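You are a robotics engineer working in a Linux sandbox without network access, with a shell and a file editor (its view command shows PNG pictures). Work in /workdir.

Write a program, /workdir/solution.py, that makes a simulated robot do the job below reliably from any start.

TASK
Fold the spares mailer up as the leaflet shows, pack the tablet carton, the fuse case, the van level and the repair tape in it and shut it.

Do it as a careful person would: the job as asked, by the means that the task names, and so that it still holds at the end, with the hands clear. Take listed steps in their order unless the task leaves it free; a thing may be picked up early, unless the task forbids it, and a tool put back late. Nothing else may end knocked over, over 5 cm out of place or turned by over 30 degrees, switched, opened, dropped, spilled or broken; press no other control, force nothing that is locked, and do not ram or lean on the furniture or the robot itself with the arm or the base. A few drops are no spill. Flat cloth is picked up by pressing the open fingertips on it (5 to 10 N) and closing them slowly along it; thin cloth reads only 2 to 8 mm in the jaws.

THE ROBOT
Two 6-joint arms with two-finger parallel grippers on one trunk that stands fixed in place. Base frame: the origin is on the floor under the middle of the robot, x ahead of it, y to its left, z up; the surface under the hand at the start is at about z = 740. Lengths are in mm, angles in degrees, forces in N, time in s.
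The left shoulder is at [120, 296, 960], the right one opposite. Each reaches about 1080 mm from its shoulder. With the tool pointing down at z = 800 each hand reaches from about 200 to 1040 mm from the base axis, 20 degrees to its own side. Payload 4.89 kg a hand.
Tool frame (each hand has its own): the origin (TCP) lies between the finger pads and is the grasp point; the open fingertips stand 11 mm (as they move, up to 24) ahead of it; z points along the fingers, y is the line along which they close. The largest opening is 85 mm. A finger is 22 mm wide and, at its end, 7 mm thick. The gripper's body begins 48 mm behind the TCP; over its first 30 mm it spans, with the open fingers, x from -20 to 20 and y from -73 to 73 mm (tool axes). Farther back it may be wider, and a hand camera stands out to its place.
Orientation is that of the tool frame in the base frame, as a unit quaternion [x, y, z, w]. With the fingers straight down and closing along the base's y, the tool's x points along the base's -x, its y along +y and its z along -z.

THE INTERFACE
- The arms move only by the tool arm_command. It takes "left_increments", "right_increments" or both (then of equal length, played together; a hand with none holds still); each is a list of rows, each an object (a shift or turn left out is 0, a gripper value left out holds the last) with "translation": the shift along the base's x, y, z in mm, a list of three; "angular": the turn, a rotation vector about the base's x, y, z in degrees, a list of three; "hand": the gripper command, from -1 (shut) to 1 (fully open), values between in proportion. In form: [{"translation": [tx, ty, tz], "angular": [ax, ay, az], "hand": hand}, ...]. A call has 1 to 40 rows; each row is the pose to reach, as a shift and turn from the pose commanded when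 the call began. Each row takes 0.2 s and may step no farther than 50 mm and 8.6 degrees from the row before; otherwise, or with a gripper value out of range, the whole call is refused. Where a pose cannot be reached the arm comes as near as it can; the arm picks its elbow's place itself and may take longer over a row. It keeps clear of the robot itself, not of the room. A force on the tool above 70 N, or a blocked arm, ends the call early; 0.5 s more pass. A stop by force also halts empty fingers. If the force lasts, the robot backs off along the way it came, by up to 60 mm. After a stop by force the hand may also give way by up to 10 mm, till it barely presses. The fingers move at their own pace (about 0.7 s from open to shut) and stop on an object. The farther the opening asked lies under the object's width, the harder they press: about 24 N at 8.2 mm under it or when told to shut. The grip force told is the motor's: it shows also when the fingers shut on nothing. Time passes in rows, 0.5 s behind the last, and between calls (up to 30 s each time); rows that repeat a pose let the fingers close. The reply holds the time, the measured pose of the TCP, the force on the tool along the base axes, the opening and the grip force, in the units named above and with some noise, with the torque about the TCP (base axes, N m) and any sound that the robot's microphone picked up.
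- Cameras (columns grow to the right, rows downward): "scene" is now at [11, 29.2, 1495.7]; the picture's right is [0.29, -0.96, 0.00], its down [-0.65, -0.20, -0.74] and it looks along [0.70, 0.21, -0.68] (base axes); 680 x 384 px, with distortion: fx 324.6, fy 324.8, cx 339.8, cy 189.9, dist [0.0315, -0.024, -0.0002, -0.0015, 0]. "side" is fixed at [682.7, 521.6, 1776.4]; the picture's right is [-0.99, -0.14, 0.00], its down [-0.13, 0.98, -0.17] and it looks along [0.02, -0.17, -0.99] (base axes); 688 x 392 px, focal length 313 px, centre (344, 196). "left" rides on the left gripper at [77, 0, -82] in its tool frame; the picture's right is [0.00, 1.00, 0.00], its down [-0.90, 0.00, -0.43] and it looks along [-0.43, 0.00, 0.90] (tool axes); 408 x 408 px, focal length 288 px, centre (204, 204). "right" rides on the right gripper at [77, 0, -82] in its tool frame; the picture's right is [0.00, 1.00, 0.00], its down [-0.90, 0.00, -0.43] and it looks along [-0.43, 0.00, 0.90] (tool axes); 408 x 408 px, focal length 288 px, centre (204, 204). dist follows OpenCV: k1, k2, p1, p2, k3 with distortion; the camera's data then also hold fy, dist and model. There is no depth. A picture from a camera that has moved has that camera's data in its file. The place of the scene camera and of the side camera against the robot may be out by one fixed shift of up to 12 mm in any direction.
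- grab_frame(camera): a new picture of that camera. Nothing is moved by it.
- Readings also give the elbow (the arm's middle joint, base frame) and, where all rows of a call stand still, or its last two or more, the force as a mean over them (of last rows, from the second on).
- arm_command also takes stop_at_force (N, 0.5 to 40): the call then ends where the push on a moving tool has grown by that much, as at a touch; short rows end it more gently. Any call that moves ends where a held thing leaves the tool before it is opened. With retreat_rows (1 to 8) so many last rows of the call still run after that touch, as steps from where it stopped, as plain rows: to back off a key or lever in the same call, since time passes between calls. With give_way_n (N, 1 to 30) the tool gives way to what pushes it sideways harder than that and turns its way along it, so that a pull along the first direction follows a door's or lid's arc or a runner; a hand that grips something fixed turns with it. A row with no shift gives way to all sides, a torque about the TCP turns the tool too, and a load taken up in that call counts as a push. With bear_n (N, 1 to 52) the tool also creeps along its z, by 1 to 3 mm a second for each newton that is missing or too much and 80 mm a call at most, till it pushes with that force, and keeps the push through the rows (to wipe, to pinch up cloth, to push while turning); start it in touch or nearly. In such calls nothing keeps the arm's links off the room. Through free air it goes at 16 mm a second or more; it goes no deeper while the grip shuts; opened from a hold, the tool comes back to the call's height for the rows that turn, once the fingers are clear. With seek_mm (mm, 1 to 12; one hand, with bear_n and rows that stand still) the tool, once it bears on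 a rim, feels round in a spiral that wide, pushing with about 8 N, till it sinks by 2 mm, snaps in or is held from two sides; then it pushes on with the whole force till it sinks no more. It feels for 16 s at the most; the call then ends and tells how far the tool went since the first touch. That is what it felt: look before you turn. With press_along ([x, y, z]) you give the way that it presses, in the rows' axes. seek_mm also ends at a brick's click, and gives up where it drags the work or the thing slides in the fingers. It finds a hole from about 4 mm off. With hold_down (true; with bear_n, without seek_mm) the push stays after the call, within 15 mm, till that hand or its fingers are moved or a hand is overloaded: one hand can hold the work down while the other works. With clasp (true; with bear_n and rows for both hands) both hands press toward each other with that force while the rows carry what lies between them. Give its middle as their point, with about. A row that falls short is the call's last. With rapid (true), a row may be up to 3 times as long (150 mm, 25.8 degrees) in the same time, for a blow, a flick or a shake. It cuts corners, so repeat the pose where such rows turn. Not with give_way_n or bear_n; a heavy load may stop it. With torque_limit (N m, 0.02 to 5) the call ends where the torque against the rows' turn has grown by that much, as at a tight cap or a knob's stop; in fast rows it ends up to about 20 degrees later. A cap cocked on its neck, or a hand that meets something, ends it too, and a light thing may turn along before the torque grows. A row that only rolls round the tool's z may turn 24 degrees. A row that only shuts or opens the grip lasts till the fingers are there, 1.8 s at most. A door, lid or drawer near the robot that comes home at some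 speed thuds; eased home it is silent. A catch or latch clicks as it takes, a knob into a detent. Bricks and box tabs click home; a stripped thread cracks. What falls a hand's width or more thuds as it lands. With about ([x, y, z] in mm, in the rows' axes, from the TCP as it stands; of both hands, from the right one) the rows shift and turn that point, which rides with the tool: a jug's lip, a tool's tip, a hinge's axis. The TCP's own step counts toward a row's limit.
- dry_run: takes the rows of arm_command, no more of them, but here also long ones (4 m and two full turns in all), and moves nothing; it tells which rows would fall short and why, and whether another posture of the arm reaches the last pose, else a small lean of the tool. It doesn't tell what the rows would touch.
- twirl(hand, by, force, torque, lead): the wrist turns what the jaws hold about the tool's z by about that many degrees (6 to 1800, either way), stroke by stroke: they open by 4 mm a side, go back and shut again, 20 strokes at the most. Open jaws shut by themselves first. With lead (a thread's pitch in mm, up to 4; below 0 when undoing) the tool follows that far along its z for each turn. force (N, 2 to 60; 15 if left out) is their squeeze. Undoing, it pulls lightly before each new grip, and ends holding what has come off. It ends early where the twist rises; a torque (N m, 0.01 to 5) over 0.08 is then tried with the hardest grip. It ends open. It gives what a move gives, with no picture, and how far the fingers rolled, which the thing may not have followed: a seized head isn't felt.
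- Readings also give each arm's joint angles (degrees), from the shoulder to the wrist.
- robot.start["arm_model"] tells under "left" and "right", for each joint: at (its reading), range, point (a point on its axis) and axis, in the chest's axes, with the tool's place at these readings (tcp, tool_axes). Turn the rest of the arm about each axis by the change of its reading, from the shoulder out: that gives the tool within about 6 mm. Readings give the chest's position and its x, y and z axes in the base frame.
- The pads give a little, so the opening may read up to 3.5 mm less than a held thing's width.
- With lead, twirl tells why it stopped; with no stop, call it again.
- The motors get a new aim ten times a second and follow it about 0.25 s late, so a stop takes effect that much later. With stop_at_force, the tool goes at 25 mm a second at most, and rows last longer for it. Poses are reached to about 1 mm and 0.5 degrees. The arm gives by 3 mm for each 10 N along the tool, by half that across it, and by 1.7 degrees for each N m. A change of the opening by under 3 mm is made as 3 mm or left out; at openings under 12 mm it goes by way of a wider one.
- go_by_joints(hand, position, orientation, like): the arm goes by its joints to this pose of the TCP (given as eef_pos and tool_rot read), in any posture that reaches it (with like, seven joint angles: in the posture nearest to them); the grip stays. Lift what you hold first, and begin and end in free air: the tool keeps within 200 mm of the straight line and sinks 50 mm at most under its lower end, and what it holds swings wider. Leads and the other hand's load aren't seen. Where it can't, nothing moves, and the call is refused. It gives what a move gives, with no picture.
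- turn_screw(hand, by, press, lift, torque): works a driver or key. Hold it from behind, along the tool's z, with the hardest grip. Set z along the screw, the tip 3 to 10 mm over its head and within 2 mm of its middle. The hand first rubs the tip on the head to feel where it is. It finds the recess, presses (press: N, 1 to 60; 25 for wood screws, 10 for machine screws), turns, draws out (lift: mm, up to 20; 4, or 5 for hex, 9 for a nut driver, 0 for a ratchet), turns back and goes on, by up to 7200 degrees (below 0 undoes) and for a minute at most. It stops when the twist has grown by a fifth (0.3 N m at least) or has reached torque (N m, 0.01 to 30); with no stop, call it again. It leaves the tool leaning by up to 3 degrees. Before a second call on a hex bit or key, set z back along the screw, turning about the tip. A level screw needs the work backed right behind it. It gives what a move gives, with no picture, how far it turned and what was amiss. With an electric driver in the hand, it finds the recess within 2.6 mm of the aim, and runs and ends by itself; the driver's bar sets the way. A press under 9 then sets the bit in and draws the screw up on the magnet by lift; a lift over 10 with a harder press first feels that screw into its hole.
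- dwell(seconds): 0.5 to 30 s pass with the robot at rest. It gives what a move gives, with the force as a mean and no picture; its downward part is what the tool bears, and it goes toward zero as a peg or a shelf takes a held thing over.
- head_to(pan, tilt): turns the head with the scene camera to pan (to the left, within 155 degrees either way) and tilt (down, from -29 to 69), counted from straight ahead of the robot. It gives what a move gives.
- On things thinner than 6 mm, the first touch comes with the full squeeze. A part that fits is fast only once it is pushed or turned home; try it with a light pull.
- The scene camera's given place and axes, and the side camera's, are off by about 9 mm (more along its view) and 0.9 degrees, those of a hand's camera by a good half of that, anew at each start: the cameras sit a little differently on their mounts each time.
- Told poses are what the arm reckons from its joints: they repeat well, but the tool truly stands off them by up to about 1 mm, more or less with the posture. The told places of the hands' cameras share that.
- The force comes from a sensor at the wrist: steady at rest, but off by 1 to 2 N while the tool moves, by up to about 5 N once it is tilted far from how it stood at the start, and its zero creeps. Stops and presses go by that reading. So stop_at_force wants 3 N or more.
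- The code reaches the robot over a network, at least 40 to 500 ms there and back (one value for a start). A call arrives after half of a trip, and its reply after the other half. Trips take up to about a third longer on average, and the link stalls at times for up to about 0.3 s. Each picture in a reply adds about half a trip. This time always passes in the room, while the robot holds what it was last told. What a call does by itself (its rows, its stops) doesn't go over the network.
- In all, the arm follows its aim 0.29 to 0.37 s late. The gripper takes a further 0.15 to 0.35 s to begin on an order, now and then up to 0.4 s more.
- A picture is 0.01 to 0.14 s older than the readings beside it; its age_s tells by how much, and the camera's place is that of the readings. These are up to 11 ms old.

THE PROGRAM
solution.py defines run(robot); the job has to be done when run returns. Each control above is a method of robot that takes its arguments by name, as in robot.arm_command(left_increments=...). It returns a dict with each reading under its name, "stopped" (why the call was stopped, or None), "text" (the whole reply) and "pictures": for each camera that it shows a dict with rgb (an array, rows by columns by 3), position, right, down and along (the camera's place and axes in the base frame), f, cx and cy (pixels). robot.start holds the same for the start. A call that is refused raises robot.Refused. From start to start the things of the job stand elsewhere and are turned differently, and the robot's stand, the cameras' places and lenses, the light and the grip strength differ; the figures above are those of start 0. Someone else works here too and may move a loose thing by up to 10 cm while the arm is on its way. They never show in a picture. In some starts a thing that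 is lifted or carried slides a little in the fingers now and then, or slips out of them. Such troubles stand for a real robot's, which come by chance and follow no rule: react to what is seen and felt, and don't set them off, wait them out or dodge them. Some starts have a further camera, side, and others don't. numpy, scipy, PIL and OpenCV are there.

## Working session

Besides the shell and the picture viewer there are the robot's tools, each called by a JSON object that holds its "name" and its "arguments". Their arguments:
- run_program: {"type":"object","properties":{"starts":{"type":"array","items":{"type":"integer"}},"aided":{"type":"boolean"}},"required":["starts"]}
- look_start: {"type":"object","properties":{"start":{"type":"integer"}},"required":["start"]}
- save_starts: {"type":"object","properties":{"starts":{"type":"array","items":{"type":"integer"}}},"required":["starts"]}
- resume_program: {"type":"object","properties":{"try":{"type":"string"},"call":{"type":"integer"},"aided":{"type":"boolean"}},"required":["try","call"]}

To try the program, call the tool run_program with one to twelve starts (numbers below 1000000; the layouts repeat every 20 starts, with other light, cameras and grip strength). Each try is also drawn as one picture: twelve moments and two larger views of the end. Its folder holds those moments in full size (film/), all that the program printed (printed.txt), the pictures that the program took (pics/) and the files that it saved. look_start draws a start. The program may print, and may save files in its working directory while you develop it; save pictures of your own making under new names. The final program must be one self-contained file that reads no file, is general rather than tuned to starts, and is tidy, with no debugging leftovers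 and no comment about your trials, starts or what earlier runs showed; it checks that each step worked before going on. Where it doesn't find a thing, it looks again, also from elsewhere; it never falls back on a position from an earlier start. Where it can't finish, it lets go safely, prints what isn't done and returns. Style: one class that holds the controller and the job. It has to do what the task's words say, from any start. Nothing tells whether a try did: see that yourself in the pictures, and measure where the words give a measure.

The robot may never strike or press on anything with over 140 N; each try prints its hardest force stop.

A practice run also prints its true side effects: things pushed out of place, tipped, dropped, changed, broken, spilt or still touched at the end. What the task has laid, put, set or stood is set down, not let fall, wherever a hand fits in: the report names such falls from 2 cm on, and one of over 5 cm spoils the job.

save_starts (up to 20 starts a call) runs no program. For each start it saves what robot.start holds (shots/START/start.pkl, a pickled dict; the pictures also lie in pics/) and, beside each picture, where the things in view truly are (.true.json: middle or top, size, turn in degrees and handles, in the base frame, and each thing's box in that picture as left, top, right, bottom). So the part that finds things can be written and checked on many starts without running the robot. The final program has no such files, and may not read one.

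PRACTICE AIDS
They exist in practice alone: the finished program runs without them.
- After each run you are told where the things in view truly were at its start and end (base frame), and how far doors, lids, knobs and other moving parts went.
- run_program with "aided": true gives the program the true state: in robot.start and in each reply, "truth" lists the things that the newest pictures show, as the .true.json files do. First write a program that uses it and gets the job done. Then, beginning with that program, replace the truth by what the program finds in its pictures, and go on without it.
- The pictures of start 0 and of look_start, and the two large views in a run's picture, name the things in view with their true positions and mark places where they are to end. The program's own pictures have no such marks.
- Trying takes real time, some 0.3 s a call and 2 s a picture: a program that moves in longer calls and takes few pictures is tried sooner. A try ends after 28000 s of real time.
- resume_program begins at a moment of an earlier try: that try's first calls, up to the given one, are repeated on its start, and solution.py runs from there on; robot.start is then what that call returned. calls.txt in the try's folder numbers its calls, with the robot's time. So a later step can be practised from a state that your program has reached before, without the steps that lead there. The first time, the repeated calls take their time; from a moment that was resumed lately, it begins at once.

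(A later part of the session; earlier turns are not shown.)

```bash
cd /workdir/dev; cat pack.py shut.py aid.py r1.py
```

```text
    # ------------------------------------------------------------------ handling the things

    @staticmethod
    def spare_reach(hand, pose):
        """How far the arm is from being stretched straight in this pose."""
        wrist = pose.p - 242 * pose.R[:, 2] - vec(*ARM_AXIS[hand], 960)
        offset = np.degrees(np.arcsin(min(1, 127 / np.hypot(*wrist[:2]))))
        out = heading(bearing(wrist) + (offset if hand == "left" else -offset))
        joint = wrist - 100 * unit(np.cross(pose.R[:, 2], np.cross(UP, out)))
        return 817 - np.hypot(joint @ out, joint[2])

    def plan_grasp(self, name, hand):
        """The plainest grasp of a thing within the hand's reach, or None."""
        centre, yaw = self.items[name]
        length, width, height = ITEMS[name]
        home = bearing(ARM_AXIS[hand] - centre[:2])
        round_one = length == width
        options = []
        for quarter, skew, tilt, off_centre in product(range(4), (0, -10, 10, -20, 20, -30, 30),
                                                       (0, 12, 22, 30, 37, 43), (0, 1)):
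            along, span = (width, length) if quarter % 2 else (length, width)
            square = (home if round_one else yaw) + 90 * quarter
            gap = span if round_one else span / cosd(skew) + 22 * abs(sind(skew) / cosd(skew))
            out = heading(square + skew)
            if gap > 69 or abs(wrap(square + skew - home)) > 105 or (round_one and off_centre):
                continue
            rotation = axes(-out * sind(tilt) - UP * cosd(tilt), out)
            tips = (centre + heading(square) * off_centre * (along / 2 - 17)
                    + UP * max(height - 12, 4 + 11 * sind(tilt)))
            pose = Pose(tips - rotation[:, 2] * finger_length(span), rotation, min(OPEN, gap + 26))
            if min(self.spare_reach(hand, shifted(pose, UP * rise)) for rise in (0, 40)) > 7:
                fingers = [tips + rotation[:, 1] * way * (pose.gap / 2 + 7) + out * back
                           for way in (-1, 1) for back in (-8, 8, 8 + tilt / 2)]
                crowding = max(0, 16 - self.clearance(fingers, name))
                cost = tilt + (0.1 if round_one else 1.5) * abs(skew) + 6 * off_centre + 30 * (quarter % 2) + 8 * crowding
                upright = tilt == 0 and quarter % 2 == 0 and not off_centre
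                options.append((cost, Grasp(pose, span, upright, 90 * quarter + skew)))
        return min(options, key=lambda option: option[0])[1] if options else None

    def look_at_item(self, name, hand):
        centre = self.items[name][0]
        out = unit(vec(*(ARM_AXIS[hand] - centre[:2]), 0))
        for slant in range(0, 45, 4):
            pose = swung(self.overlook(centre, 130, bearing(out)), centre, np.cross(UP, out), slant)
            pose = shifted(pose, UP * max(0, TABLE + 130 - pose.p[2]))
            if self.spare_reach(hand, pose) > 15:
                break
        self.travel(hand, pose)
        self.find_item(name, hand)

    def travel(self, hand, goal, height=None):
        """Goes up, across and down to a pose, high enough to pass over the mailer as it stands."""
        height = height or (265.0 if self.angles["back"] else 150.0)
        start = self.aim[hand]
        way = [shifted(pose, UP * max(0.0, TABLE + height - pose.p[2]), pace=FAST) for pose in (start, goal)]
        for i, pose in enumerate(way):
            while self.spare_reach(hand, pose) < 10:
                pose = shifted(pose, 10 * unit(vec(*(ARM_AXIS[hand] - pose.p[:2]), 0)))
            way[i] = pose
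        self.go(hand, *way, goal)

    def pick(self, name, hand):
        """Takes a thing up.  Returns the grasp."""
        self.look_at_item(name, hand)
        grasp = self.plan_grasp(name, hand)
        near = shifted(grasp.pose, UP * 22 - grasp.pose.R[:, 2] * 10)
        self.go(hand, shifted(near, -near.R[:, 2] * 50), near, near, grasp.pose._replace(pace=SLOW))
        self.jaws(hand, grasp.span - 12)
        self.go(hand, shifted(self.aim[hand], UP * 25, pace=SLOW))
        self.note("picked " + name)
        return grasp

    def put(self, name, hand, grasp, place, azimuth, play=20.0):
        """Sets the thing in the hand down with its middle over `place` and the camera toward `azimuth`."""
        centre, yaw = self.items[name]
        swing = azimuth - bearing(grasp.pose.R[:, 0])
        goal = shifted(swung(grasp.pose, centre, UP, swing), place - centre, gap=None)
        self.travel(hand, shifted(goal, UP * 75))
        self.go(hand, shifted(goal, UP * 20, pace=BRISK), shifted(goal, UP * 5, pace=SLOW))
        self.touch_down(hand, 9, 3.0)
        self.note("set " + name)
        self.jaws(hand, grasp.span + play)
        self.go(hand, shifted(self.aim[hand], UP * 30, pace=SLOW), shifted(self.aim[hand], UP * 75 - goal.R[:, 2] * 20))
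        self.items[name] = (vec(*place[:2], TABLE), azimuth - grasp.twist + 10 * round(wrap(grasp.twist, 90) / 10))

    def free_spot(self, name, hand):
        """A place in easy reach where neither the blank nor a hand at work will pass."""
        lanes = [(side * x, y, 0) for side in HAND for x in (270, 320, 370) for y in (-40, 40)]
        busy = [self.workplace + np.vstack([BLANK, lanes]) @ turn(UP, -90).T]
        busy += [p + BLANK @ turn(UP, a).T for p, a in self.route(vec(0, 0, 0), self.workplace, -90.0)]
        busy = cKDTree(np.vstack(busy + [self.origin + BLANK @ turn(UP, self.yaw).T])[:, :2])
        places = [vec(x, y, TABLE) for x in range(340, 900, 20) for y in range(-500, 700, 20)]
        places = [p for p in places if 330 < np.linalg.norm(p[:2] - ARM_AXIS[hand]) < 865
                  and (p - self.corner) @ self.inward < self.depth - 190
                  and self.inside_table(p)[0] > 60 and self.fixtures.query(p[:2])[0] > 110]
        return max(places, key=lambda p: min(busy.query(p[:2])[0], 90) + 1.5 * min(self.clearance(p, name), 80)
                   - 0.05 * np.linalg.norm(p - self.workplace))

    def set_aside(self, name, hand):
        place = self.free_spot(name, hand)
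        grasp = self.pick(name, hand)
        self.put(name, hand, grasp, place, bearing(ARM_AXIS[hand] - place[:2]))
        if MOCK: print('   aside',name,place,'tilt',round(np.degrees(np.arccos(-grasp.pose.R[2,2]))),grasp[1:])

    def stow(self, name, hand):
        """Puts a thing in its place in the mailer."""
        grasp = self.pick(name, hand)
        self.put(name, hand, grasp, self.world(*STOWAGE[name]), self.yaw - 90, play=7.0)
        self.note("stowed " + name, hand)

    def rest_pose(self, side):
        return self.leaning(side, (side * 270, -70, 230), 15)

    def pack(self):
        for name in ITEMS:
            side = min(HAND, key=lambda s: np.linalg.norm(self.items[name][0][:2] - ARM_AXIS[HAND[s]]))
            self.go(HAND[-side], self.raised(HAND[-side], 200), self.rest_pose(-side))
            self.stow(name, HAND[side])

    # ------------------------------------------------------------------ shutting

    def flap_roll(self, crease, flat, lean_to, tilt, deepest):
        """The way of a hand that folds a flap of the upright lid forward and squeezes it against the lid.

        `flat` is the way the flap points at first; the hand leans by `tilt` toward `lean_to`.
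        """
        flat, lean_to, forward = vec(*flat), vec(*lean_to), vec(0, -1, 0)
        z = -flat * cosd(tilt) - lean_to * sind(tilt)
        x = lean_to * cosd(tilt) - flat * sind(tilt)
        path = []
        for angle in np.linspace(-30, deepest, 21):
            clear = 1.5 + max(13.5 * cosd(angle) - 7 * sind(angle), 6.3 * cosd(angle), 0)
            ahead, out = 30 * sind(angle) - clear * cosd(angle), 30 * cosd(angle) + clear * sind(angle)
            gap = max(ahead + np.interp(angle, (110, 145), (17, 1.5)), 14 if angle < 90 else 0)
            tips = vec(*crease) + flat * out + forward * (ahead - gap / 2) - x * 11 * (tilt > 0)
            path.append(self.open_tips(tips, z, x, gap, SLOW))
        return path

    def crease_flap(self, hand, path):
        self.go(hand, shifted(path[0], -path[0].R[:, 2] * 70, pace=FAST), path[0]._replace(pace=BRISK), *path[1:8])
        self.note("flap begun", "scene")
        self.go(hand, *path[8:14])
        self.note("flap half", "scene")
        self.go(hand, *path[14:])
        self.wait(4)
        self.note("flap squeezed", "scene")
        back = [pose._replace(pace=BRISK) for pose in path[-3:10:-2]]
        self.go(hand, *back, shifted(back[-1], -back[-1].R[:, 2] * 60))
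        self.note("flap free", "scene")

    def fold_tuck_flap(self):
        """The left hand holds the lid by its edge while the right one creases the tuck flap."""
        def at(back, gap, pace=FAST):
            z = vec(cosd(25), 0, -sind(25))
            return self.tip(vec(-77, LID_PLANE, 138) - z * back, z, UP, gap, pace)

        self.move({"right": [self.lookout(1)], "left": [self.leaning(-1, (-200, 0, 210), 45, 60.0), at(100, 60.0), at(0, 60.0, BRISK)]})
        self.jaws("left", SHUT)
        self.note("lid pinched", "scene", "right")
        path = self.flap_roll((-35, LID_PLANE, 169.2), UP, (1, 0, 0), 0, 170)
        self.go("right", self.leaning(1, (60, -20, 270), 0, x=(1, -1, 0)))
        self.crease_flap("right", path)
        self.go("right", shifted(self.aim["right"], self.along(60, -90, 0), pace=FAST))

    def fold_wing(self, side):
        hand = HAND[side]
        path = self.flap_roll((side * 87, LID_PLANE, 106), (side, 0, 0), UP, 45, 158)
        self.go(hand, self.leaning(side, (side * 200, 30, 190), 45, x=(side, 0, 1)))
        self.crease_flap(hand, path)
        self.angles[hand + " wing"] = 92.0

    def lid_pose(self, elevation, lean, gap, pace=BRISK):
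        """The right hand with one finger on the lid, near its edge, and the other before the tuck flap."""
        outward, normal = vec(0, -cosd(elevation), sind(elevation)), vec(0, sind(elevation), cosd(elevation))
        touch = vec(0, 59, 59.8) + 84 * outward + 1.5 * normal
        return self.open_tips(touch - gap / 2 * vec(0, cosd(lean), sind(lean)), (0, sind(lean), -cosd(lean)), (1, 0, 0), gap, pace)

    def shut_lid(self):
        """Brings the lid down with the tuck flap held in, so that it passes behind the front wall."""
        wide = shifted(self.lid_pose(92, -30, 66.0), self.along(0, 10, -3))
        self.go("right", self.leaning(1, (120, 40, 260), 20, x=(1, 0, 0)), shifted(wide, -wide.R[:, 2] * 70, pace=FAST),
                wide, wide, self.lid_pose(90, -28, 34.0, SLOW))
        self.note("straddled", "scene", "left")
        for a, b in ((85, 70), (65, 50), (45, 35), (31, 22)):
            self.go("right", *[self.lid_pose(e, 62 - e, 34.0, SLOW) for e in np.linspace(a, b, 4)])
            self.note(f"lid {b}", "scene", "left")
        self.go("right", *[self.lid_pose(21, lean, gap, SLOW) for lean, gap in ((30, 40.0), (20, 50.0), (10, 60.0), (0, 66.0))],
                *[self.lid_pose(e, 0, 66.0, 5.0) for e in (14, 8, 3)])
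        self.note("lid down", "scene", "left")
        self.touch_down("right", 12, 15.0)
        self.wait(3)
        self.note("lid pressed", "scene", "left")
        self.go("right", shifted(self.aim["right"], UP * 30, pace=SLOW), self.lookout(1))
        self.note("released", "scene", "left")
        self.wait(20)
        self.note("later", "scene", "left", "right")

    def shut(self):
        self.fold_tuck_flap()
        self.pinch_front_wall(1, 30.0, 5)
        self.go("right", shifted(self.aim["right"], -UP * 5, pace=SLOW))
        self.jaws("left", 60.0)
        self.go("left", shifted(self.aim["left"], -self.aim["left"].R[:, 2] * 100))
        self.fold_wing(-1)
        self.go("left", self.lookout(-1))
        self.let_go(1, 30.0)
        self.locate("right")
        self.pinch_front_wall(-1, 30.0, 5)
        self.go("left", shifted(self.aim["left"], -UP * 5, pace=SLOW))
        self.fold_wing(1)
        self.let_go(-1, 30.0)
        self.go("left", self.rest_pose(-1))
        self.locate("left")
        self.shut_lid()


import builtins
LOG=[]
def print(*a):
    LOG.append(' '.join(str(x) for x in a))
    if MOCK: builtins.print(*a)
    else: open('log.txt','w').write('\n'.join(LOG)+'\n')
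MOCK=False
NAMES={'front wall':'front','back wall':'back','tuck flap':'tuck','left lid wing':'left wing','right lid wing':'right wing'}
class Spy:
    def __init__(s,robot):
        s._r=robot; s.start=robot.start; s.Refused=robot.Refused; s.tr={}; s.n=0; s.fresh={}; s.take(robot.start); s.log=[]
    def take(s,o):
        s.fresh={}
        for t in o.get('truth',[]) or []:
            n=t['name'].replace('spares mailer ',''); n=NAMES.get(n,n); s.tr[n]=t; s.fresh[n]=t
    def __getattr__(s,name):
        f=getattr(s._r,name)
        def call(**kw):
            o=f(**kw); s.take(o); s.n+=1
            if o.get('stopped') and not MOCK: print('   STOP',s.n,o['stopped'][:130])
            for l in o.get('text','').split('\n'):
                if any(w in l for w in ('short','sound','click','thud','heard')): print('   TEXT',s.n,l[:200])
            return o
        return call
def short(n): return ''.join(w[0] for w in n.split()) if ' ' in n else n
class Aided(MailerJob):
    def __init__(s,robot):
        super().__init__(Spy(robot)); s.shots=[]
    def picture(s,camera):
        shot=super().picture(camera)
        import json
        if type(s.robot._r).__name__!='Mock':
            s.shots.append(dict(n=s.robot.n,camera=camera,position=list(map(float,shot['position'])),truth=dict(s.robot.fresh),alltruth=dict(s.robot.tr),origin=None if s.origin is None else list(s.origin),yaw=s.yaw,angles=dict(s.angles),items={k:[list(v[0]),v[1]] for k,v in s.items.items()},readings={k:v for k,v in s.readings.items() if k not in('pictures','truth','arm_model','text')},caller=[f.function for f in __import__('inspect').stack()[1:4]]))
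            json.dump(s.shots,open('shots.json','w'),default=lambda o:np.asarray(o).tolist())
        return shot
    def note(s,tag,*cams):
        for c in cams: s.picture(c)
        m=s.robot.tr['spares mailer']; r=s.readings
        err='' if s.origin is None else 'off %s %.0f'%((turn(UP,-s.yaw)@(vec(*m['centre'])-s.origin)).round(0),wrap(m['yaw']-s.yaw))
        print(f"{s.robot.n} t{r['t']:.0f} {tag}: {err} tilt {m['tilt']}",' '.join(f"{short(k)}={t['now']:.0f}" for k,t in s.robot.fresh.items() if 'now' in t and abs(t['now'])>1),'| L',s.force('left').round(0),s.opening('left'),'R',s.force('right').round(0),s.opening('right'))
    def locate(s,hand):
        s.note('locate',hand); s.settruth()
    def settruth(s):
        m=s.robot.tr['spares mailer']; s.origin=vec(*m['centre'][:2],TABLE); s.yaw=m['yaw']
    def find_item(s,name,hand):
        s.picture(hand); t=s.robot.tr[name]; s.items[name]=(vec(*t['centre'][:2],TABLE),t['yaw'])
    def survey(s):
        super().survey(); s.settruth()
        for n in ITEMS:
            t=s.robot.tr[n]; s.items[n]=(vec(*t['centre'][:2],TABLE),t['yaw'])
        print('table',s.corner,bearing(s.edge),s.depth,'work',s.workplace)
np.set_printoptions(suppress=True,precision=1)
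def resumed(robot,cam=None,work=None):
    j=Aided(robot)
    j.corner=vec(0,3000,TABLE); j.edge=heading(0); j.inward=heading(-90); j.depth=6000; j.fixtures=cKDTree([(3000,0)])
    for h in ('left','right'):
        if j.opening(h)<13: j.aim[h]=j.aim[h]._replace(gap=0.0)
    j.picture('scene'); j.settruth(); j.workplace=j.origin
    for n in ITEMS:
        if n in j.robot.tr: t=j.robot.tr[n]; j.items[n]=(vec(*t['centre'][:2],TABLE),t['yaw'])
    return j
def run(robot):
    j=Aided(robot); j.survey()
    j.set_aside('van level','right'); j.set_aside('repair tape','right')
    j.go('right',j.raised('right',200),Pose(j.workplace+vec(60,-260,230),axes(-UP,(-1,0,0)),SHUT))
    j.go('left',j.overlook(j.world(0,40,0))); j.locate('left')
    j.fetch_blank()
    j.note('carried')
    j.fold()
    j.pack()
    j.move({'left':[j.raised('left',200),j.lookout(-1)],'right':[j.raised('right',200),j.lookout(1)]}); j.locate('left')
    j.shut()
```

```bash
cd /workdir/dev; cat geo.py mock.py common.py mont.py; ls ../runs; ls ../runs/018_start4 ../runs/018_start4/film; tail -60 ../runs/018_start4/log.txt | cut -c1-220
```

```text
import numpy as np, pickle, cv2
from scipy.spatial.transform import Rotation as Rot
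from PIL import Image
from base import A,unit,rz,rot,frame
np.set_printoptions(suppress=True,precision=1,linewidth=160)
START=pickle.load(open('/workdir/shots/0/start.pkl','rb'))
class Arm:
    def __init__(s,h,st=START):
        m=st['arm_model'][h]; i=[0,1,3,4,5,6]
        s.q0=A(m['at'])[i]; s.lim=A(m['range'])[i]; s.pt=A(m['point'])[i]+A(0,0,960); s.ax=A(m['axis'])[i]; s.ax/=np.linalg.norm(s.ax,axis=1)[:,None]
        s.tcp=A(m['tcp'])+A(0,0,960); s.R=Rot.from_matrix(A(m['tool_axes']).T).as_matrix()
    def fk(s,q):
        R=np.eye(3); t=np.zeros(3); P=[];X=[]
        Rs=Rot.from_rotvec(s.ax*np.radians(q-s.q0)[:,None]).as_matrix()
        for p,a,r in zip(s.pt,s.ax,Rs):
            P.append(R@p+t); X.append(R@a); t=R@(p-r@p)+t; R=R@r
        return R@s.tcp+t,R@s.R,np.array(P),np.array(X)
    def ik(s,p,R,q,n=30):
        q=q.copy()
        for _ in range(n):
            t,T,P,X=s.fk(q); e=np.r_[p-t,200*Rot.from_matrix(R@T.T).as_rotvec()]
            if np.linalg.norm(e)<.05: break
            J=np.vstack([np.cross(X,t-P).T,200*X.T]); d=np.degrees(J.T@np.linalg.solve(J@J.T+25*np.eye(6),e))
            q=np.clip(q+d*min(1,15/abs(d).max()),s.lim[:,0],s.lim[:,1])
        return q,np.linalg.norm(e)
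    def capsules(s,q):
        t,T,P,X=s.fk(q); sh=P[1]; ax=X[1]; sg=np.sign((P[2]-P[1])@ax)
        el=P[2]; w1=P[3]; w2=P[4]; w3=P[5]; el2=el+ax*((w1-el)@ax)
        return [(sh,el,58),(el,el2,58),(el2,w1,45),(w1-unit(w2-w1)*10,w2,42),(w2-unit(w3-w2)*45,w3,42),(w3-T[:,2]*140,t-T[:,2]*100,42)]
def tiplen(g): return 24.3-13.3*(g/85)**2.1
def boxpts(lo,hi,h=3):
    g=[np.linspace(a,b,max(2,int(np.ceil((b-a)/h))+1)) for a,b in zip(lo,hi)]
    P=np.stack(np.meshgrid(*g,indexing='ij'),-1).reshape(-1,3)
    return P[((P==A(lo))|(P==A(hi))).any(1)]
def link(a,b,r,w,h=3):
    a,b=A(a),A(b); L=np.linalg.norm(b-a); u=(b-a)/L
    P=boxpts((-w,-r*.7,-r),(w,L+r*.7,r),h)
    return np.c_[P[:,0],a[0]+u[0]*P[:,1]-u[1]*P[:,2],a[1]+u[1]*P[:,1]+u[0]*P[:,2]]
_c={}
def gripper(g):
    g=round(g)
    if g in _c: return _c[g]
    L=tiplen(g); y=g/2
    kn=A(y+25,L-50); el=A(62+4*g/85,-71-10*g/85)
    F=[boxpts((-11,y,L-38),(11,y+6.3,L),2),boxpts((-7.5,y+6,L-42),(7.5,y+13.5,L-7),2.5),link((y+7.5,L-45),kn,6.5,13),link(kn,el,6.5,17,4),link((y+7.5,L-45),(13,-78),6.5,19,4),link(el,(31,-84),6,10,4)]
    F=np.vstack(F); F=np.vstack([F,F*A(1,-1,1)])
    B=[boxpts((-17,-18,-80),(17,18,-56),5)]
    for z in range(-68,-200,-6):
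        a=np.linspace(0,2*np.pi,36,endpoint=False); r=min(39,22+(-68-z)*.8); B.append(np.c_[r*np.cos(a),r*np.sin(a),a*0+z])
    C=boxpts((-14,-17,-34),(14,17,0),4)@np.array([[.9026,0,.4305],[0,1,0],[-.4305,0,.9026]])+A(77,0,-82)
    _c[g]=np.vstack([F]+B+[C,boxpts((35,-6,-125),(75,6,-105),5)]); return _c[g]
def hand(p,R,g): return gripper(g)@R.T+p
# panel: parent, pivot(x,y), outward direction, outline
def mir(P): return [(-x,y) for x,y in P]
def sym(P): return P+mir(P)[::-1]
PAN={'base':(None,(0,0),(0,0),sym([(98.2,-56.5),(98.2,56.5)])),
 'front':('base',(0,-56.5),(0,-1),sym([(95,-56.5),(95,-114.5)])),
 'back':('base',(0,56.5),(0,1),sym([(95,56.5),(95,114.8)])),
 'lid':('back',(0,114.8),(0,1),sym([(87,114.8),(87,224.2)])),
 'tuck':('lid',(0,224.2),(0,1),sym([(84,224.2),(84,255),(78,270),(64,276)]))}
for s_,n in ((1,'R'),(-1,'L')):
    f=(lambda P:P) if s_>0 else mir
    ear=[(95,59.5),(145,59.5),(145,100),(122,113),(95,113)]
    PAN['fe'+n]=('front',(95*s_,0),(s_,0),f([(x,-y) for x,y in ear])); PAN['be'+n]=('back',(95*s_,0),(s_,0),f(ear))
    PAN['out'+n]=('base',(98.2*s_,0),(s_,0),f([(98.2,-58),(156.3,-58),(156.3,58),(98.2,58)]))
    PAN['top'+n]=('out'+n,(156.3*s_,0),(s_,0),f([(156.3,-55),(163.1,-55),(163.1,55),(156.3,55)]))
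    PAN['in'+n]=('top'+n,(163.1*s_,0),(s_,0),f([(163.1,-54),(220,-52),(220,52),(163.1,54)]))
    PAN['wing'+n]=('lid',(87*s_,0),(s_,0),f([(87,118),(103,123),(118,138),(135,166),(135,206),(87,218)]))
def panels(ang):
    T={}
    for n,(par,pv,out,P) in PAN.items():
        if par is None: T[n]=(np.eye(3),np.zeros(3)); continue
        r=rot(np.cross((*out,0),(0,0,1)),ang.get(n,0)); p=A(*pv,1.5); R,t=T[par]
        T[n]=(R@r,R@(p-r@p)+t)
    return T
def pdist(pts,ang,names=None):
    out={}
    for n,(R,t) in panels(ang).items():
        if names and n not in names: continue
        q=(pts-t)@R; P=A(PAN[n][3]); E=np.roll(P,-1,0)-P
        N=np.c_[E[:,1],-E[:,0]]/np.linalg.norm(E,axis=1)[:,None]
        if N[0]@(P[0]-P.mean(0))<0: N=-N
        d=(q[:,:2]@N.T-(N*P).sum(1)).max(1); z=abs(q[:,2]-1.5)-1.5
        out[n]=float((np.hypot(np.maximum(d,0),np.maximum(z,0))+np.minimum(np.maximum(d,z),0)).min())
    return out
def near(pts,ang,lim=8):
    d=pdist(pts,ang); d['table']=pts[:,2].min(); return {k:round(float(v),1) for k,v in d.items() if v<lim}
def tip(point,z,x,g=0):
    R=frame(z,x); return A(point)-R[:,2]*tiplen(g),R,g
def draw(ang,hands,views=((0,-1,.05),(1,0,.05),(0,-.01,1)),S=1.0):
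    ims=[]
    for v in views:
        v=unit(v); r=unit(np.cross((0,0,1),v)); u=np.cross(v,r); im=np.full((400,460,3),255,np.uint8)
        pr=lambda P:np.c_[230+S*(P-A(0,30,90))@r,200-S*(P-A(0,30,90))@u].astype(np.int32)
        for H,col in zip(hands,((200,60,60),(60,60,220))):
            for a,b in pr(H):
                if 0<=a<460 and 0<=b<400: im[b,a]=col
        for n,(R,t) in panels(ang).items():
            P=A(PAN[n][3]); cv2.polylines(im,[pr(np.c_[P,np.full(len(P),1.5)]@R.T+t)],True,(0,120,0),1,cv2.LINE_AA)
        ims.append(im)
    return np.hstack(ims)
import sys,pickle,importlib.util,numpy as np,glob,os
sys.path.insert(0,'/workdir/dev')
from geo import Arm,gripper,pdist,Rot,A,rz,unit
from common import truth
OLD={'front ear':'fe','back ear':'be','outer wall':'out','wall top':'top','inner wall':'in','wing':'wing'}
def old(n):
    w=n.split(' ',1); return OLD[w[1]]+w[0][0].upper() if len(w)>1 else n
def segd(a,b,c,d):
    t=np.linspace(0,1,12)[:,None]; P=a+(b-a)*t; Q=c+(d-c)*t; return np.linalg.norm(P[:,None]-Q,axis=2).min()
class Mock:
    mock=1
    class Refused(Exception): pass
    def __init__(s,n,verbose=1):
        s.start=pickle.load(open(f'/workdir/shots/{n}/start.pkl','rb')); s.T=truth(n); s.start['truth']=list(s.T.values()); s.v=verbose
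        s.arm={h:Arm(h,s.start) for h in('left','right')}; s.q={h:a.q0.copy() for h,a in s.arm.items()}
        s.cmd={h:a.fk(a.q0)[:2] for h,a in s.arm.items()}; s.g={h:85. for h in s.arm}; s.t=0; s.job=None; s.n=0; s.F={h:0 for h in s.arm}; s.bad=[]
    def state(s,stopped=None):
        o={'t':s.t,'stopped':stopped,'text':'','pictures':{}}; j=s.job
        for h in s.arm:
            p,R=s.cmd[h]; o[h+'_eef_pos']=list(p); o[h+'_tool_rot']=list(Rot.from_matrix(R).as_quat()); o[h+'_grip_width']=round(max(s.g[h],2.5),1); o[h+'_wrist_force']=[0,0,s.F[h]]; o[h+'_grasp_force']=20
            q=s.q[h]; o[h+'_joint angles']=[q[0],q[1],0,*q[2:]]
        if j is not None and j.origin is not None:
            s.T['spares mailer']=dict(s.T['spares mailer'],centre=list(j.origin),yaw=j.yaw)
            for n,(c,y) in j.items.items(): s.T[n]=dict(s.T[n],centre=list(c),yaw=y)
        o['truth']=[t for t in s.T.values() if 'now' not in t]
        return o
    def arm_command(s,left_increments=None,right_increments=None,**kw):
        s.n+=1; inc={h:r for h,r in(('left',left_increments),('right',right_increments)) if r}; N=len(next(iter(inc.values()))); assert N<=40 and all(len(r)==N for r in inc.values())
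        base=dict(s.cmd); msg={}; touch={}; stop=None
        f=sys._getframe(); names=[]
        while f:
            if f.f_code.co_filename.endswith('solution.py') and f.f_code.co_name not in('call','move','go','run','jaws'): names.append(f'{f.f_code.co_name}:{f.f_lineno}')
            f=f.f_back
        if 'stop_at_force' in kw: N=max(1,N//2); stop=f'stopped in row {N}: touch'
        def worst(k,v,i):
            if k not in msg or v<msg[k][0]: msg[k]=(round(float(v),1),i)
        for i in range(N):
            for h,r in inc.items():
                p=base[h][0]+r[i]['translation']; R=Rot.from_rotvec(r[i]['angular'],degrees=True).as_matrix()@base[h][1]
                dp=np.linalg.norm(p-s.cmd[h][0]); rv=Rot.from_matrix(R@s.cmd[h][1].T).as_rotvec(degrees=True); da=np.linalg.norm(rv)
                assert dp<=50 and (da<=8.6 or (da<=24 and dp<.1 and abs(rv@R[:,2])>.999*da)),(dp,da,names)
                q,e=s.arm[h].ik(p,R,s.q[h]); dq=abs(q-s.q[h]).max(); s.q[h]=q; s.cmd[h]=(p,R); s.g[h]=(r[i]['hand']+1)*42.5; s.F[h]=kw.get('bear_n',0)
                if e>1: worst(h+' IK',-e,i)
                if dq>25: worst(h+' jump',-dq,i)
                m=np.minimum(q-s.arm[h].lim[:,0],s.arm[h].lim[:,1]-q)
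                if m.min()<6: worst(f'{h} limit{m.argmin()}',m.min(),i)
                if abs(np.sin(np.radians(q[4])))<.25: worst(h+' sing',abs(np.sin(np.radians(q[4])))*57,i)
                H=gripper(s.g[h])@R.T+p; j=s.job
                if j is not None and hasattr(j,'corner'):
                    low=H[H[:,2]<746]
                    if len(low):
                        low=low[j.inside_table(low)>-10]
                        if len(low) and low[:,2].min()<742: worst(h+' table',low[:,2].min()-740,i)
                    if s.v>1 and j.origin is not None:
                        L=(H-j.origin)@rz(j.yaw); L=L[(L[:,2]<235)&(abs(L[:,0])<235)&(L[:,1]>-130)&(L[:,1]<290)]
                        if len(L):
                            for k,d in pdist(L,{old(k):v for k,v in j.angles.items()}).items():
                                if d<4: touch.setdefault(h[0]+':'+k,[]).append(i)
            C={h:s.arm[h].capsules(s.q[h]) for h in s.arm}
            d=min(segd(a,b,c,e)-r1-r2 for a,b,r1 in C['left'][2:] for c,e,r2 in C['right'][2:])
            if d<25: worst('arms',d,i)
            if np.linalg.norm(s.cmd['left'][0]-s.cmd['right'][0])<320:
                from scipy.spatial import cKDTree
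                Hs=[gripper(s.g[h])[::5]@s.cmd[h][1].T+s.cmd[h][0] for h in s.arm]; d=cKDTree(Hs[0]).query(Hs[1],distance_upper_bound=30)[0].min()
                if d<25: worst('hands',d,i)
            for h in s.arm:
                for a,b,r in C[h][2:5]:
                    z=min(a[2],b[2])-r-740
                    if z<30: worst(h+' wristlow',z,i)
                    for w in a+(b-a)*np.linspace(0,1,5)[:,None]:
                        if w[0]-r<100 and abs(w[1])-r<150: worst(h+' trunk',w[0]-r,i)
                j=s.job
                if j is not None and hasattr(j,'fixtures'):
                    if not hasattr(s,'leaf'):
                        F=j.fixtures.data[:-1]-j.corner[:2]; u=F@j.edge[:2]; v=F@j.inward[:2]; k=(u<1100)&(v>300); v0=np.percentile(v[k],1); u0=u[k&(v<v0+30)].min()
                        a_,b_=np.meshgrid(np.linspace(0,420,43),np.linspace(0,1,34)); 
                        from scipy.spatial import cKDTree as K
                        s.leaf=K(j.corner+(u0+a_.reshape(-1,1))*j.edge+(v0+193*b_.reshape(-1,1))*j.inward+A(0,0,265)*b_.reshape(-1,1))
                        if s.v: print('   leaflet foot',round(u0),round(v0))
                    P=np.vstack([np.c_[a+(b-a)*np.linspace(0,1,10)[:,None],np.full(10,r+8)] for a,b,r in C[h][2:]]+[np.c_[gripper(s.g[h])[::7]@s.cmd[h][1].T+s.cmd[h][0],np.zeros(len(gripper(s.g[h])[::7]))]])
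                    d=(s.leaf.query(P[:,:3],distance_upper_bound=120)[0]-P[:,3]).min()
                    if d<20: worst(h+' leaflet',d,i)
                    if j.origin is not None and j.angles['back']:
                        Q=np.vstack([np.c_[a+(b-a)*np.linspace(0,1,10)[:,None],np.full(10,r+5)] for a,b,r in C[h][1:5]]); L=(Q[:,:3]-j.origin)@rz(j.yaw)
                        d=min((np.linalg.norm(np.maximum(abs(L-c)-e,0),axis=1)-Q[:,3]).min() for c,e in((A(0,65,110),A(84,10,111)),(A(0,62,110),A(135,8,53)),(A(0,0,30),A(100,58,30))))
                        if d<20: worst(h+' armbox',d,i)
                    d=(j.depth-(P[:,:3]-j.corner)@j.inward-P[:,3]).min()
                    if d<20: worst(h+' wall',d,i)
        s.t+=N*.2+.9
        if msg: s.bad.append((names[:2],msg))
        touch={k:v for k,v in touch.items() if s.v>2 or not any(w in ' '.join(names) for w in('roll_side','fold_ear','_front_wall','raise_back','slide_out','fetch_blank'))}
        if 'slide_out' in ' '.join(names): msg.pop('left table',0)
        if s.v and (msg or touch): print('      call',s.n,N,names[:2],msg,{k:(v[0],v[-1]) for k,v in touch.items()})
        return s.state(stop)
    def grab_frame(s,camera):
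        s.t+=.4; o=s.state(); return {'pictures':{camera:s.start['pictures'][camera]},'truth':o['truth'],'text':''}
    def head_to(s,**k): s.t+=1.5; return s.state()
    def dwell(s,seconds): s.t+=seconds+.4; return s.state()
def load():
    sp=importlib.util.spec_from_file_location('solution','/workdir/solution.py'); m=importlib.util.module_from_spec(sp); sp.loader.exec_module(m); return m
if __name__=='__main__':
    m=load(); m.MOCK=True; v=int(sys.argv[1]); init=m.Aided.__init__
    def hook(j,robot): init(j,robot); robot.job=j
    m.Aided.__init__=hook
    if v<3: m.Aided.note=lambda *a,**k:None
    for n in sys.argv[2:]:
        r=Mock(int(n),v); print('== start',n); m.run(r); print('calls',r.n,'t',round(r.t))
import numpy as np, cv2, json, glob, pickle
from PIL import Image
def project(p,P):
    P=np.asarray(P,float); d=P-np.array(p['position'])
    z=d@np.array(p['along']); zz=np.where(z>1,z,1)
    x=d@np.array(p['right'])/zz; y=d@np.array(p['down'])/zz
    ok=z>1
    if 'dist' in p:
        k1,k2,p1,p2,k3=p['dist']; r2=x*x+y*y; ok=ok&(r2<2.0)
        g=1+k1*r2+k2*r2**2+k3*r2**3
        x,y=x*g+2*p1*x*y+p2*(r2+2*x*x), y*g+p1*(r2+2*y*y)+2*p2*x*y
    u=p['f']*x+p['cx']; v=p.get('fy',p['f'])*y+p['cy']
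    return np.where(ok,u,-1e4),np.where(ok,v,-1e4)
def truth(s):
    th={}
    for f in glob.glob(f'/workdir/shots/{s}/pics/*.true.json'):
        for t in json.load(open(f))['things']: th[t['name']]=t
    return th
def load(path):
    p=json.load(open(path.replace('.png','.json'))); p['rgb']=np.array(Image.open(path).convert('RGB')); return p
import sys,glob
from PIL import Image, ImageDraw
# mont.py rundir pattern cols size [from to]
d=sorted(glob.glob(f'/workdir/runs/{sys.argv[1]}*'))[-1]
fs=sorted(glob.glob(d+'/'+sys.argv[2]+'.png'))
fs=[f for f in fs if '/000_' not in f]
cols=int(sys.argv[3]); W=int(sys.argv[4])
if len(sys.argv)>5: fs=fs[int(sys.argv[5]):int(sys.argv[6])]
ims=[Image.open(f).convert('RGB') for f in fs]
ims=[i.resize((W,int(i.height*W/i.width)),Image.LANCZOS) for i in ims]
H=max(i.height for i in ims)
M=Image.new('RGB',(W*min(cols,len(ims)),H*((len(ims)+cols-1)//cols)))
for k,(i,f) in enumerate(zip(ims,fs)):
    ImageDraw.Draw(i).text((4,4),f.split('/')[-1],fill=(255,255,0)); M.paste(i,(k%cols*W,k//cols*H))
M.save('/tmp/m.png'); print(len(fs))
002_start4
003_start4
004_start4
005_start4
006_start4
007_start4
008_start4
009_start4
010_start4
011_start4
011_start6
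011_start9
012_start14
013_start17
014_start0
014_start17
014_start4
015_start4
016_start17
016_start4
017_start0
017_start4
018_start0
018_start4
../runs/018_start4:
calls.txt
film
film.png
log.txt
pics
printed.txt
shots.json
solution.py

../runs/018_start4/film:
00_0s.png
01_78s.png
02_135s.png
03_239s.png
04_313s.png
05_381s.png
06_470s.png
07_518s.png
08_569s.png
09_595s.png
10_608s.png
11_637s.png
124 t300 locate: off [ 1. -0.  2.] 0 tilt 0 riw=99 rwt=81 row=90 rbe=90 rfe=90 back=90 front=88 | L [1. 0. 0.] 29.9 R [0. 1. 8.] 9.7
127 t312 ear held: off [ 1. -0.  2.] 0 tilt 0 riw=99 rwt=81 row=90 lbe=160 rbe=90 rfe=90 lfe=94 back=90 lwt=1 | L [-1.  0.  0.] 0.0 R [-0. -1. 10.] 9.7
130 t316 ear: off [ 1. -0.  2.] 0 tilt 0 riw=99 rwt=81 row=90 rbe=90 rfe=90 back=90 front=88 | L [0. 0. 0.] 0.0 R [ 0. -0.  8.] 9.7
132 t320 tipped: off [ 2.  1. 15.] 0 tilt 8 riw=99 rwt=81 row=90 rbe=90 rfe=90 liw=1 lwt=1 back=90 front=88 | L [ 1. -1.  1.] 0.0 R [1. 0. 7.] 9.7
136 t325 under: off [1. 1. 3.] 0 tilt 1 riw=99 rwt=81 row=90 liw=6 rbe=90 rfe=90 lwt=7 low=13 back=90 | L [ 1. -0. -0.] 0.0 R [-2. -2. 12.] 9.7
138 t332 side 23: off [0. 1. 1.] 0 tilt 0 riw=99 liw=47 rwt=82 row=90 lwt=98 low=89 rbe=90 rfe=90 lfe=92 lbe=93 | L [ 1. -1.  3.] 35.6 R [-2. -1. 14.] 9.7
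140 t335 side 33: off [0. 1. 1.] 0 tilt 0 lwt=71 riw=99 rwt=82 row=90 liw=109 low=90 rbe=90 rfe=90 lfe=90 lbe=90 | L [-2.  1. 12.] 9.4 R [-0.  0. 13.] 9.7
   TEXT 141 heard: click, click
142 t338 side 37: off [0. 1. 1.] 0 tilt 0 lwt=80 riw=99 rwt=82 row=90 liw=100 low=90 rbe=90 lfe=90 rfe=90 lbe=90 | L [-6.  2. 30.] 9.7 R [ 1.  1. 10.] 9.7
144 t340 side 39: off [0. 1. 1.] 0 tilt 0 riw=99 lwt=81 liw=99 rwt=82 row=90 low=90 rbe=90 lfe=90 rfe=90 lbe=90 | L [-7.  3. 34.] 9.7 R [2. 1. 8.] 9.7
146 t342 side 41: off [0. 1. 1.] 0 tilt 0 riw=99 lwt=82 liw=99 row=90 rwt=82 low=90 rbe=90 lfe=90 rfe=90 lbe=90 | L [ 0.  2. 15.] 9.7 R [0. 0. 9.] 9.7
147 t342 squeezed: off [0. 1. 1.] 0 tilt 0 riw=99 lwt=82 liw=99 row=90 rwt=82 low=90 rbe=90 lfe=90 rfe=90 lbe=90 | L [ 0.  2. 15.] 9.7 R [0. 0. 9.] 9.7
152 t353 locate: off [0. 1. 1.] 0 tilt 0 lwt=82 rwt=81 lfe=90 rfe=90 liw=98 riw=98 | L [ 0. -1.  0.] 36.4 R [ 0. -0. -1.] 36.4
153 t353 locate: off [0. 0. 1.] 0 tilt 0 lwt=82 rwt=81 lfe=90 rfe=90 liw=98 riw=98 | L [ 0. -1.  0.] 36.4 R [ 0. -0. -1.] 36.4
159 t366 picked tablet carton: off [0. 0. 1.] 0 tilt 0 rwt=81 rfe=90 row=90 riw=98 rbe=90 back=90 | L [-0.  0. -1.] 45.4 R [ 0. -1. -0.] 0.0
   STOP 162 stopped in row 3 (left hand): the force on the tool changed by as much as was asked; the commanded pose now lies on the row's line
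162 t375 set tablet carton: off [-1. 23.  2.] 0 tilt 0 front=89 liw=98 lfe=90 low=90 lwt=82 back=87 lbe=90 riw=98 rfe=90 | L [1. 0. 2.] 45.4 R [ 0. -0. -1.] 0.0
165 t379 stowed tablet carton: off [-2. 23.  2.] 0 tilt 0 tuck=79 lid=5 lwt=82 front=89 liw=98 lfe=90 low=90 back=89 lbe=90 | L [0. 1. 0.] 53.3 R [ 0. -1. -1.] 0.0
171 t392 picked fuse case: off [-2. 23.  1.] 0 tilt 0 rwt=81 rfe=90 row=90 back=89 riw=98 lbe=90 lid=5 tuck=79 | L [ 0.  0. -0.] 43.9 R [ 0. -0. -0.] 0.0
   STOP 174 stopped in row 2 (left hand): the force on the tool changed by as much as was asked; the commanded pose now lies on the row's line
174 t400 set fuse case: off [ 0. 29.  2.] 1 tilt 0 front=89 riw=98 rfe=90 row=90 rwt=81 rbe=90 back=89 lid=2 liw=98 lfe=90 | L [0. 0. 2.] 43.9 R [-0. -1. -1.] 0.0
177 t404 stowed fuse case: off [ 2. 48.  1.] 2 tilt 0 tuck=80 lid=6 front=89 rwt=82 rfe=90 riw=98 row=90 rbe=90 back=89 | L [-0.  0. -0.] 50.8 R [-0. -1. -1.] 0.0
183 t418 picked van level: off [ 2. 48.  1.] 2 tilt 0 rfe=90 row=90 rwt=82 riw=98 rbe=90 lwt=82 lfe=90 front=89 | L [ 1.  0. -0.] 0.0 R [ 0. -1. -1.] 43.9
   STOP 186 stopped in row 2 (right hand): the force on the tool changed by as much as was asked; the commanded pose now lies on the row's lin
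186 t426 set van level: off [ 2. 48.  1.] 2 tilt 0 front=88 lfe=90 lwt=82 liw=98 low=90 lbe=90 back=89 lid=9 tuck=124 | L [ 0. -0.  1.] 0.0 R [ 2. -0.  2.] 43.9
189 t430 stowed van level: off [ 2. 48.  1.] 2 tilt 0 tuck=87 lid=6 lwt=82 front=89 lfe=90 liw=98 low=90 lbe=90 back=89 | L [ 0. -0.  0.] 0.0 R [-0. -1. -1.] 50.8
195 t444 picked repair tape: off [ 2. 48.  1.] 2 tilt 0 lwt=82 lfe=90 low=90 liw=98 tuck=87 lbe=90 lid=6 front=89 | L [ 0. -1.  0.] 0.0 R [ 0. -1. -1.] 46.4
   STOP 198 stopped in row 2 (right hand): the force on the tool changed by as much as was asked; the commanded pose now lies on the row's lin
198 t453 set repair tape: off [ 2. 44.  1.] 1 tilt 0 front=88 rfe=90 rwt=82 riw=98 row=90 rbe=90 back=89 lid=8 tuck=126 lfe=90 | L [ 1. -0. -0.] 0.0 R [-0. -0.  0.] 45.7
201 t457 stowed repair tape: off [ 2. 44.  1.] 1 tilt 0 tuck=87 lid=5 rwt=82 front=89 rfe=90 riw=98 row=90 rbe=90 back=89 | L [ 1. -0.  0.] 0.0 R [-0. -1. -1.] 61.2
203 t461 locate: off [ 2. 44.  1.] 1 tilt 0 tuck=87 lwt=82 rwt=82 lfe=90 rfe=90 liw=98 low=90 riw=98 | L [ 1. -0.  0.] 0.0 R [-0. -0. -1.] 0.0
207 t469 lid pinched: off [0. 3. 2.] -1 tilt 0 lw=1 lwt=82 tuck=87 lbe=90 liw=98 low=90 lfe=90 back=89 | L [ 0. -1.  1.] 3.2 R [-1. -1. -1.] 0.0
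210 t477 flap begun: off [1. 5. 1.] 0 tilt 0 tuck=87 lwt=82 lbe=90 liw=98 low=90 lfe=90 back=89 | L [ 1. -1.  1.] 2.9 R [-0. -1. -0.] 30.2
212 t480 flap half: off [1. 5. 2.] 0 tilt 0 tuck=98 lid=1 lwt=82 lbe=90 liw=98 low=90 lfe=90 back=89 | L [ 1. -0.  1.] 3.2 R [-1. -0.  1.] 47.5
215 t488 flap squeezed: off [1. 6. 3.] 1 tilt 1 tuck=146 lid=3 lwt=82 lbe=90 liw=98 low=90 back=89 lfe=90 | L [ 7. -0.  0.] 2.9 R [-8. -4. 18.] 15.5
217 t491 flap free: off [2. 6. 2.] 1 tilt 0 tuck=87 lwt=82 lid=1 lbe=90 liw=98 low=90 lfe=90 back=89 front=89 | L [ 1. -0.  1.] 2.9 R [-0. -0. -1.] 47.5
   TEXT 224 left hand out of reach, approached as far as the arm can: row 12 (row 12: joint 6 at its end (1 is at the shoulder); short by 1.0 mm and 7.0 degrees)
226 t514 flap begun: off [ 1. -0.  1.] 0 tilt 0 front=90 rfe=90 riw=98 rwt=82 lbe=90 row=90 lwt=82 low=90 liw=97 | L [ 1. -0. -0.] 28.1 R [ 1. -2.  9.] 3.2
228 t517 flap half: off [ 3. -0.  2.] -1 tilt 0 lw=3 front=90 rfe=90 lwt=82 lbe=90 riw=98 rwt=82 row=90 liw=97 low=90 | L [2. 5. 0.] 49.0 R [ 1. -3. 10.] 3.2
231 t525 flap squeezed: off [24. -3.  7.] -11 tilt 3 front=91 lw=10 lwt=82 lbe=90 rfe=90 low=90 liw=97 riw=98 rwt=82 row=90 | L [17. 19.  0.] 17.6 R [-15. -20.  10.] 6.8
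233 t528 flap free: off [ 9. -2.  3.] 0 tilt 1 front=90 lw=2 rfe=90 riw=98 rwt=82 row=90 lfe=90 back=91 liw=97 rbe=90 | L [ 1. -1.  0.] 46.4 R [-2. -2.  2.] 3.2
237 t539 locate: off [14. -1.  1.] -1 tilt 0 tuck=68 lwt=82 rwt=82 lid=5 lfe=90 liw=97 low=90 rfe=90 | L [-0.  0.  0.] 0.0 R [-1. -1. -0.] 29.9
   TEXT 242 right hand out of reach, approached as far as the arm can: row 12 (row 12: joint 6 at its end (1 is at the shoulder); short by 2.0 mm and 4.0 degrees)
243 t554 flap begun: off [0. 0. 1.] 0 tilt 0 front=90 lfe=90 liw=97 lwt=82 low=90 back=90 lid=8 rfe=90 riw=98 rwt=82 | L [-2. -2. 38.] 0.0 R [-1. -1. -1.] 14.0
245 t557 flap half: off [0. 0. 1.] 0 tilt 0 front=90 lfe=90 liw=97 lwt=82 low=90 back=90 lid=8 rfe=90 riw=98 | L [-2. -2. 38.] 0.0 R [-1. -1. -1.] 46.4
248 t565 flap squeezed: off [0. 0. 1.] 0 tilt 0 front=90 lfe=90 liw=97 lwt=82 low=90 back=90 lid=8 rfe=90 riw=98 | L [-2. -1. 38.] 0.0 R [-1. -1. -1.] 14.4
   TEXT 249 right hand out of reach, approached as far as the arm can: row 7 (row 7: joint 6 at its end (1 is at the shoulder); short by 18.0 mm and 0.0 degrees)
250 t569 flap free: off [0. 0. 1.] 0 tilt 0 front=90 lfe=90 liw=97 lwt=82 low=90 back=90 lid=8 rfe=90 riw=98 rwt=82 | L [-2. -1. 38.] 0.0 R [-1. -1. -1.] 46.4
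254 t578 locate: off [-10.  -2.   1.] -2 tilt 0 rwt=82 rbe=90 tuck=87 row=90 riw=98 lid=8 rfe=90 lwt=82 | L [-1.  1. -0.] 0.0 R [-1. -1. -1.] 46.4
   TEXT 255 right hand out of reach, approached as far as the arm can: row 1 (row 1: joint 6 at its end (1 is at the shoulder); short by 5.0 mm and 8.0 degrees)
257 t581 straddled: off [0. 0. 1.] 0 tilt 0 rwt=82 tuck=87 rbe=90 row=90 riw=98 lid=8 rfe=90 lwt=82 | L [-1.  1.  0.] 0.0 R [-1. -1. -2.] 0.0
260 t585 lid 70: off [0. 0. 1.] 0 tilt 0 rwt=82 row=90 rbe=90 riw=98 tuck=87 rfe=90 lid=8 lwt=82 | L [-1.  1. -0.] 0.0 R [-1. -1. -2.] 33.8
263 t588 lid 50: off [0. 0. 1.] 0 tilt 0 rwt=82 row=90 riw=98 rfe=90 rbe=90 tuck=87 lid=8 lwt=82 | L [-1.  1.  0.] 0.0 R [-2. -1. -2.] 33.8
266 t592 lid 35: off [0. 0. 1.] 0 tilt 0 rwt=82 row=90 rfe=90 riw=98 rbe=90 tuck=87 lid=8 front=90 | L [-1.  1. -0.] 0.0 R [-4. -1. -2.] 33.8
   TEXT 267 right hand out of reach, approached as far as the arm can: row 1 (row 1: joint 6 at its end (1 is at the shoulder); short by 7.0 mm and 4.0 degrees)
269 t594 lid 22: off [0. 0. 1.] 0 tilt 0 rwt=82 row=90 rfe=90 riw=98 rbe=90 tuck=87 lid=8 front=90 | L [-1.  1. -0.] 0.0 R [-4. -1. -2.] 33.8
272 t601 lid down: off [0. 0. 1.] 0 tilt 0 rwt=82 rfe=90 row=90 riw=98 rbe=90 tuck=87 lid=8 front=90 | L [-1.  1. -0.] 0.0 R [-2. -1. -2.] 65.9
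276 t608 lid pressed: off [0. 0. 1.] 0 tilt 0 rwt=82 rfe=90 row=90 riw=98 rbe=90 tuck=87 lid=8 front=90 | L [-1.  1. -0.] 0.0 R [-1. -1. -1.] 65.9
279 t613 released: off [0. 0. 1.] 0 tilt 0 lwt=82 lfe=90 low=90 liw=97 tuck=87 lbe=90 lid=8 rwt=82 | L [-1.  1. -0.] 0.0 R [-1. -1. -2.] 0.0
283 t635 later: off [0. 0. 1.] 0 tilt 0 lwt=82 lfe=90 low=90 liw=97 tuck=87 lbe=90 lid=8 rwt=82 | L [-1.  1. -0.] 0.0 R [-1. -1. -2.] 0.0
```

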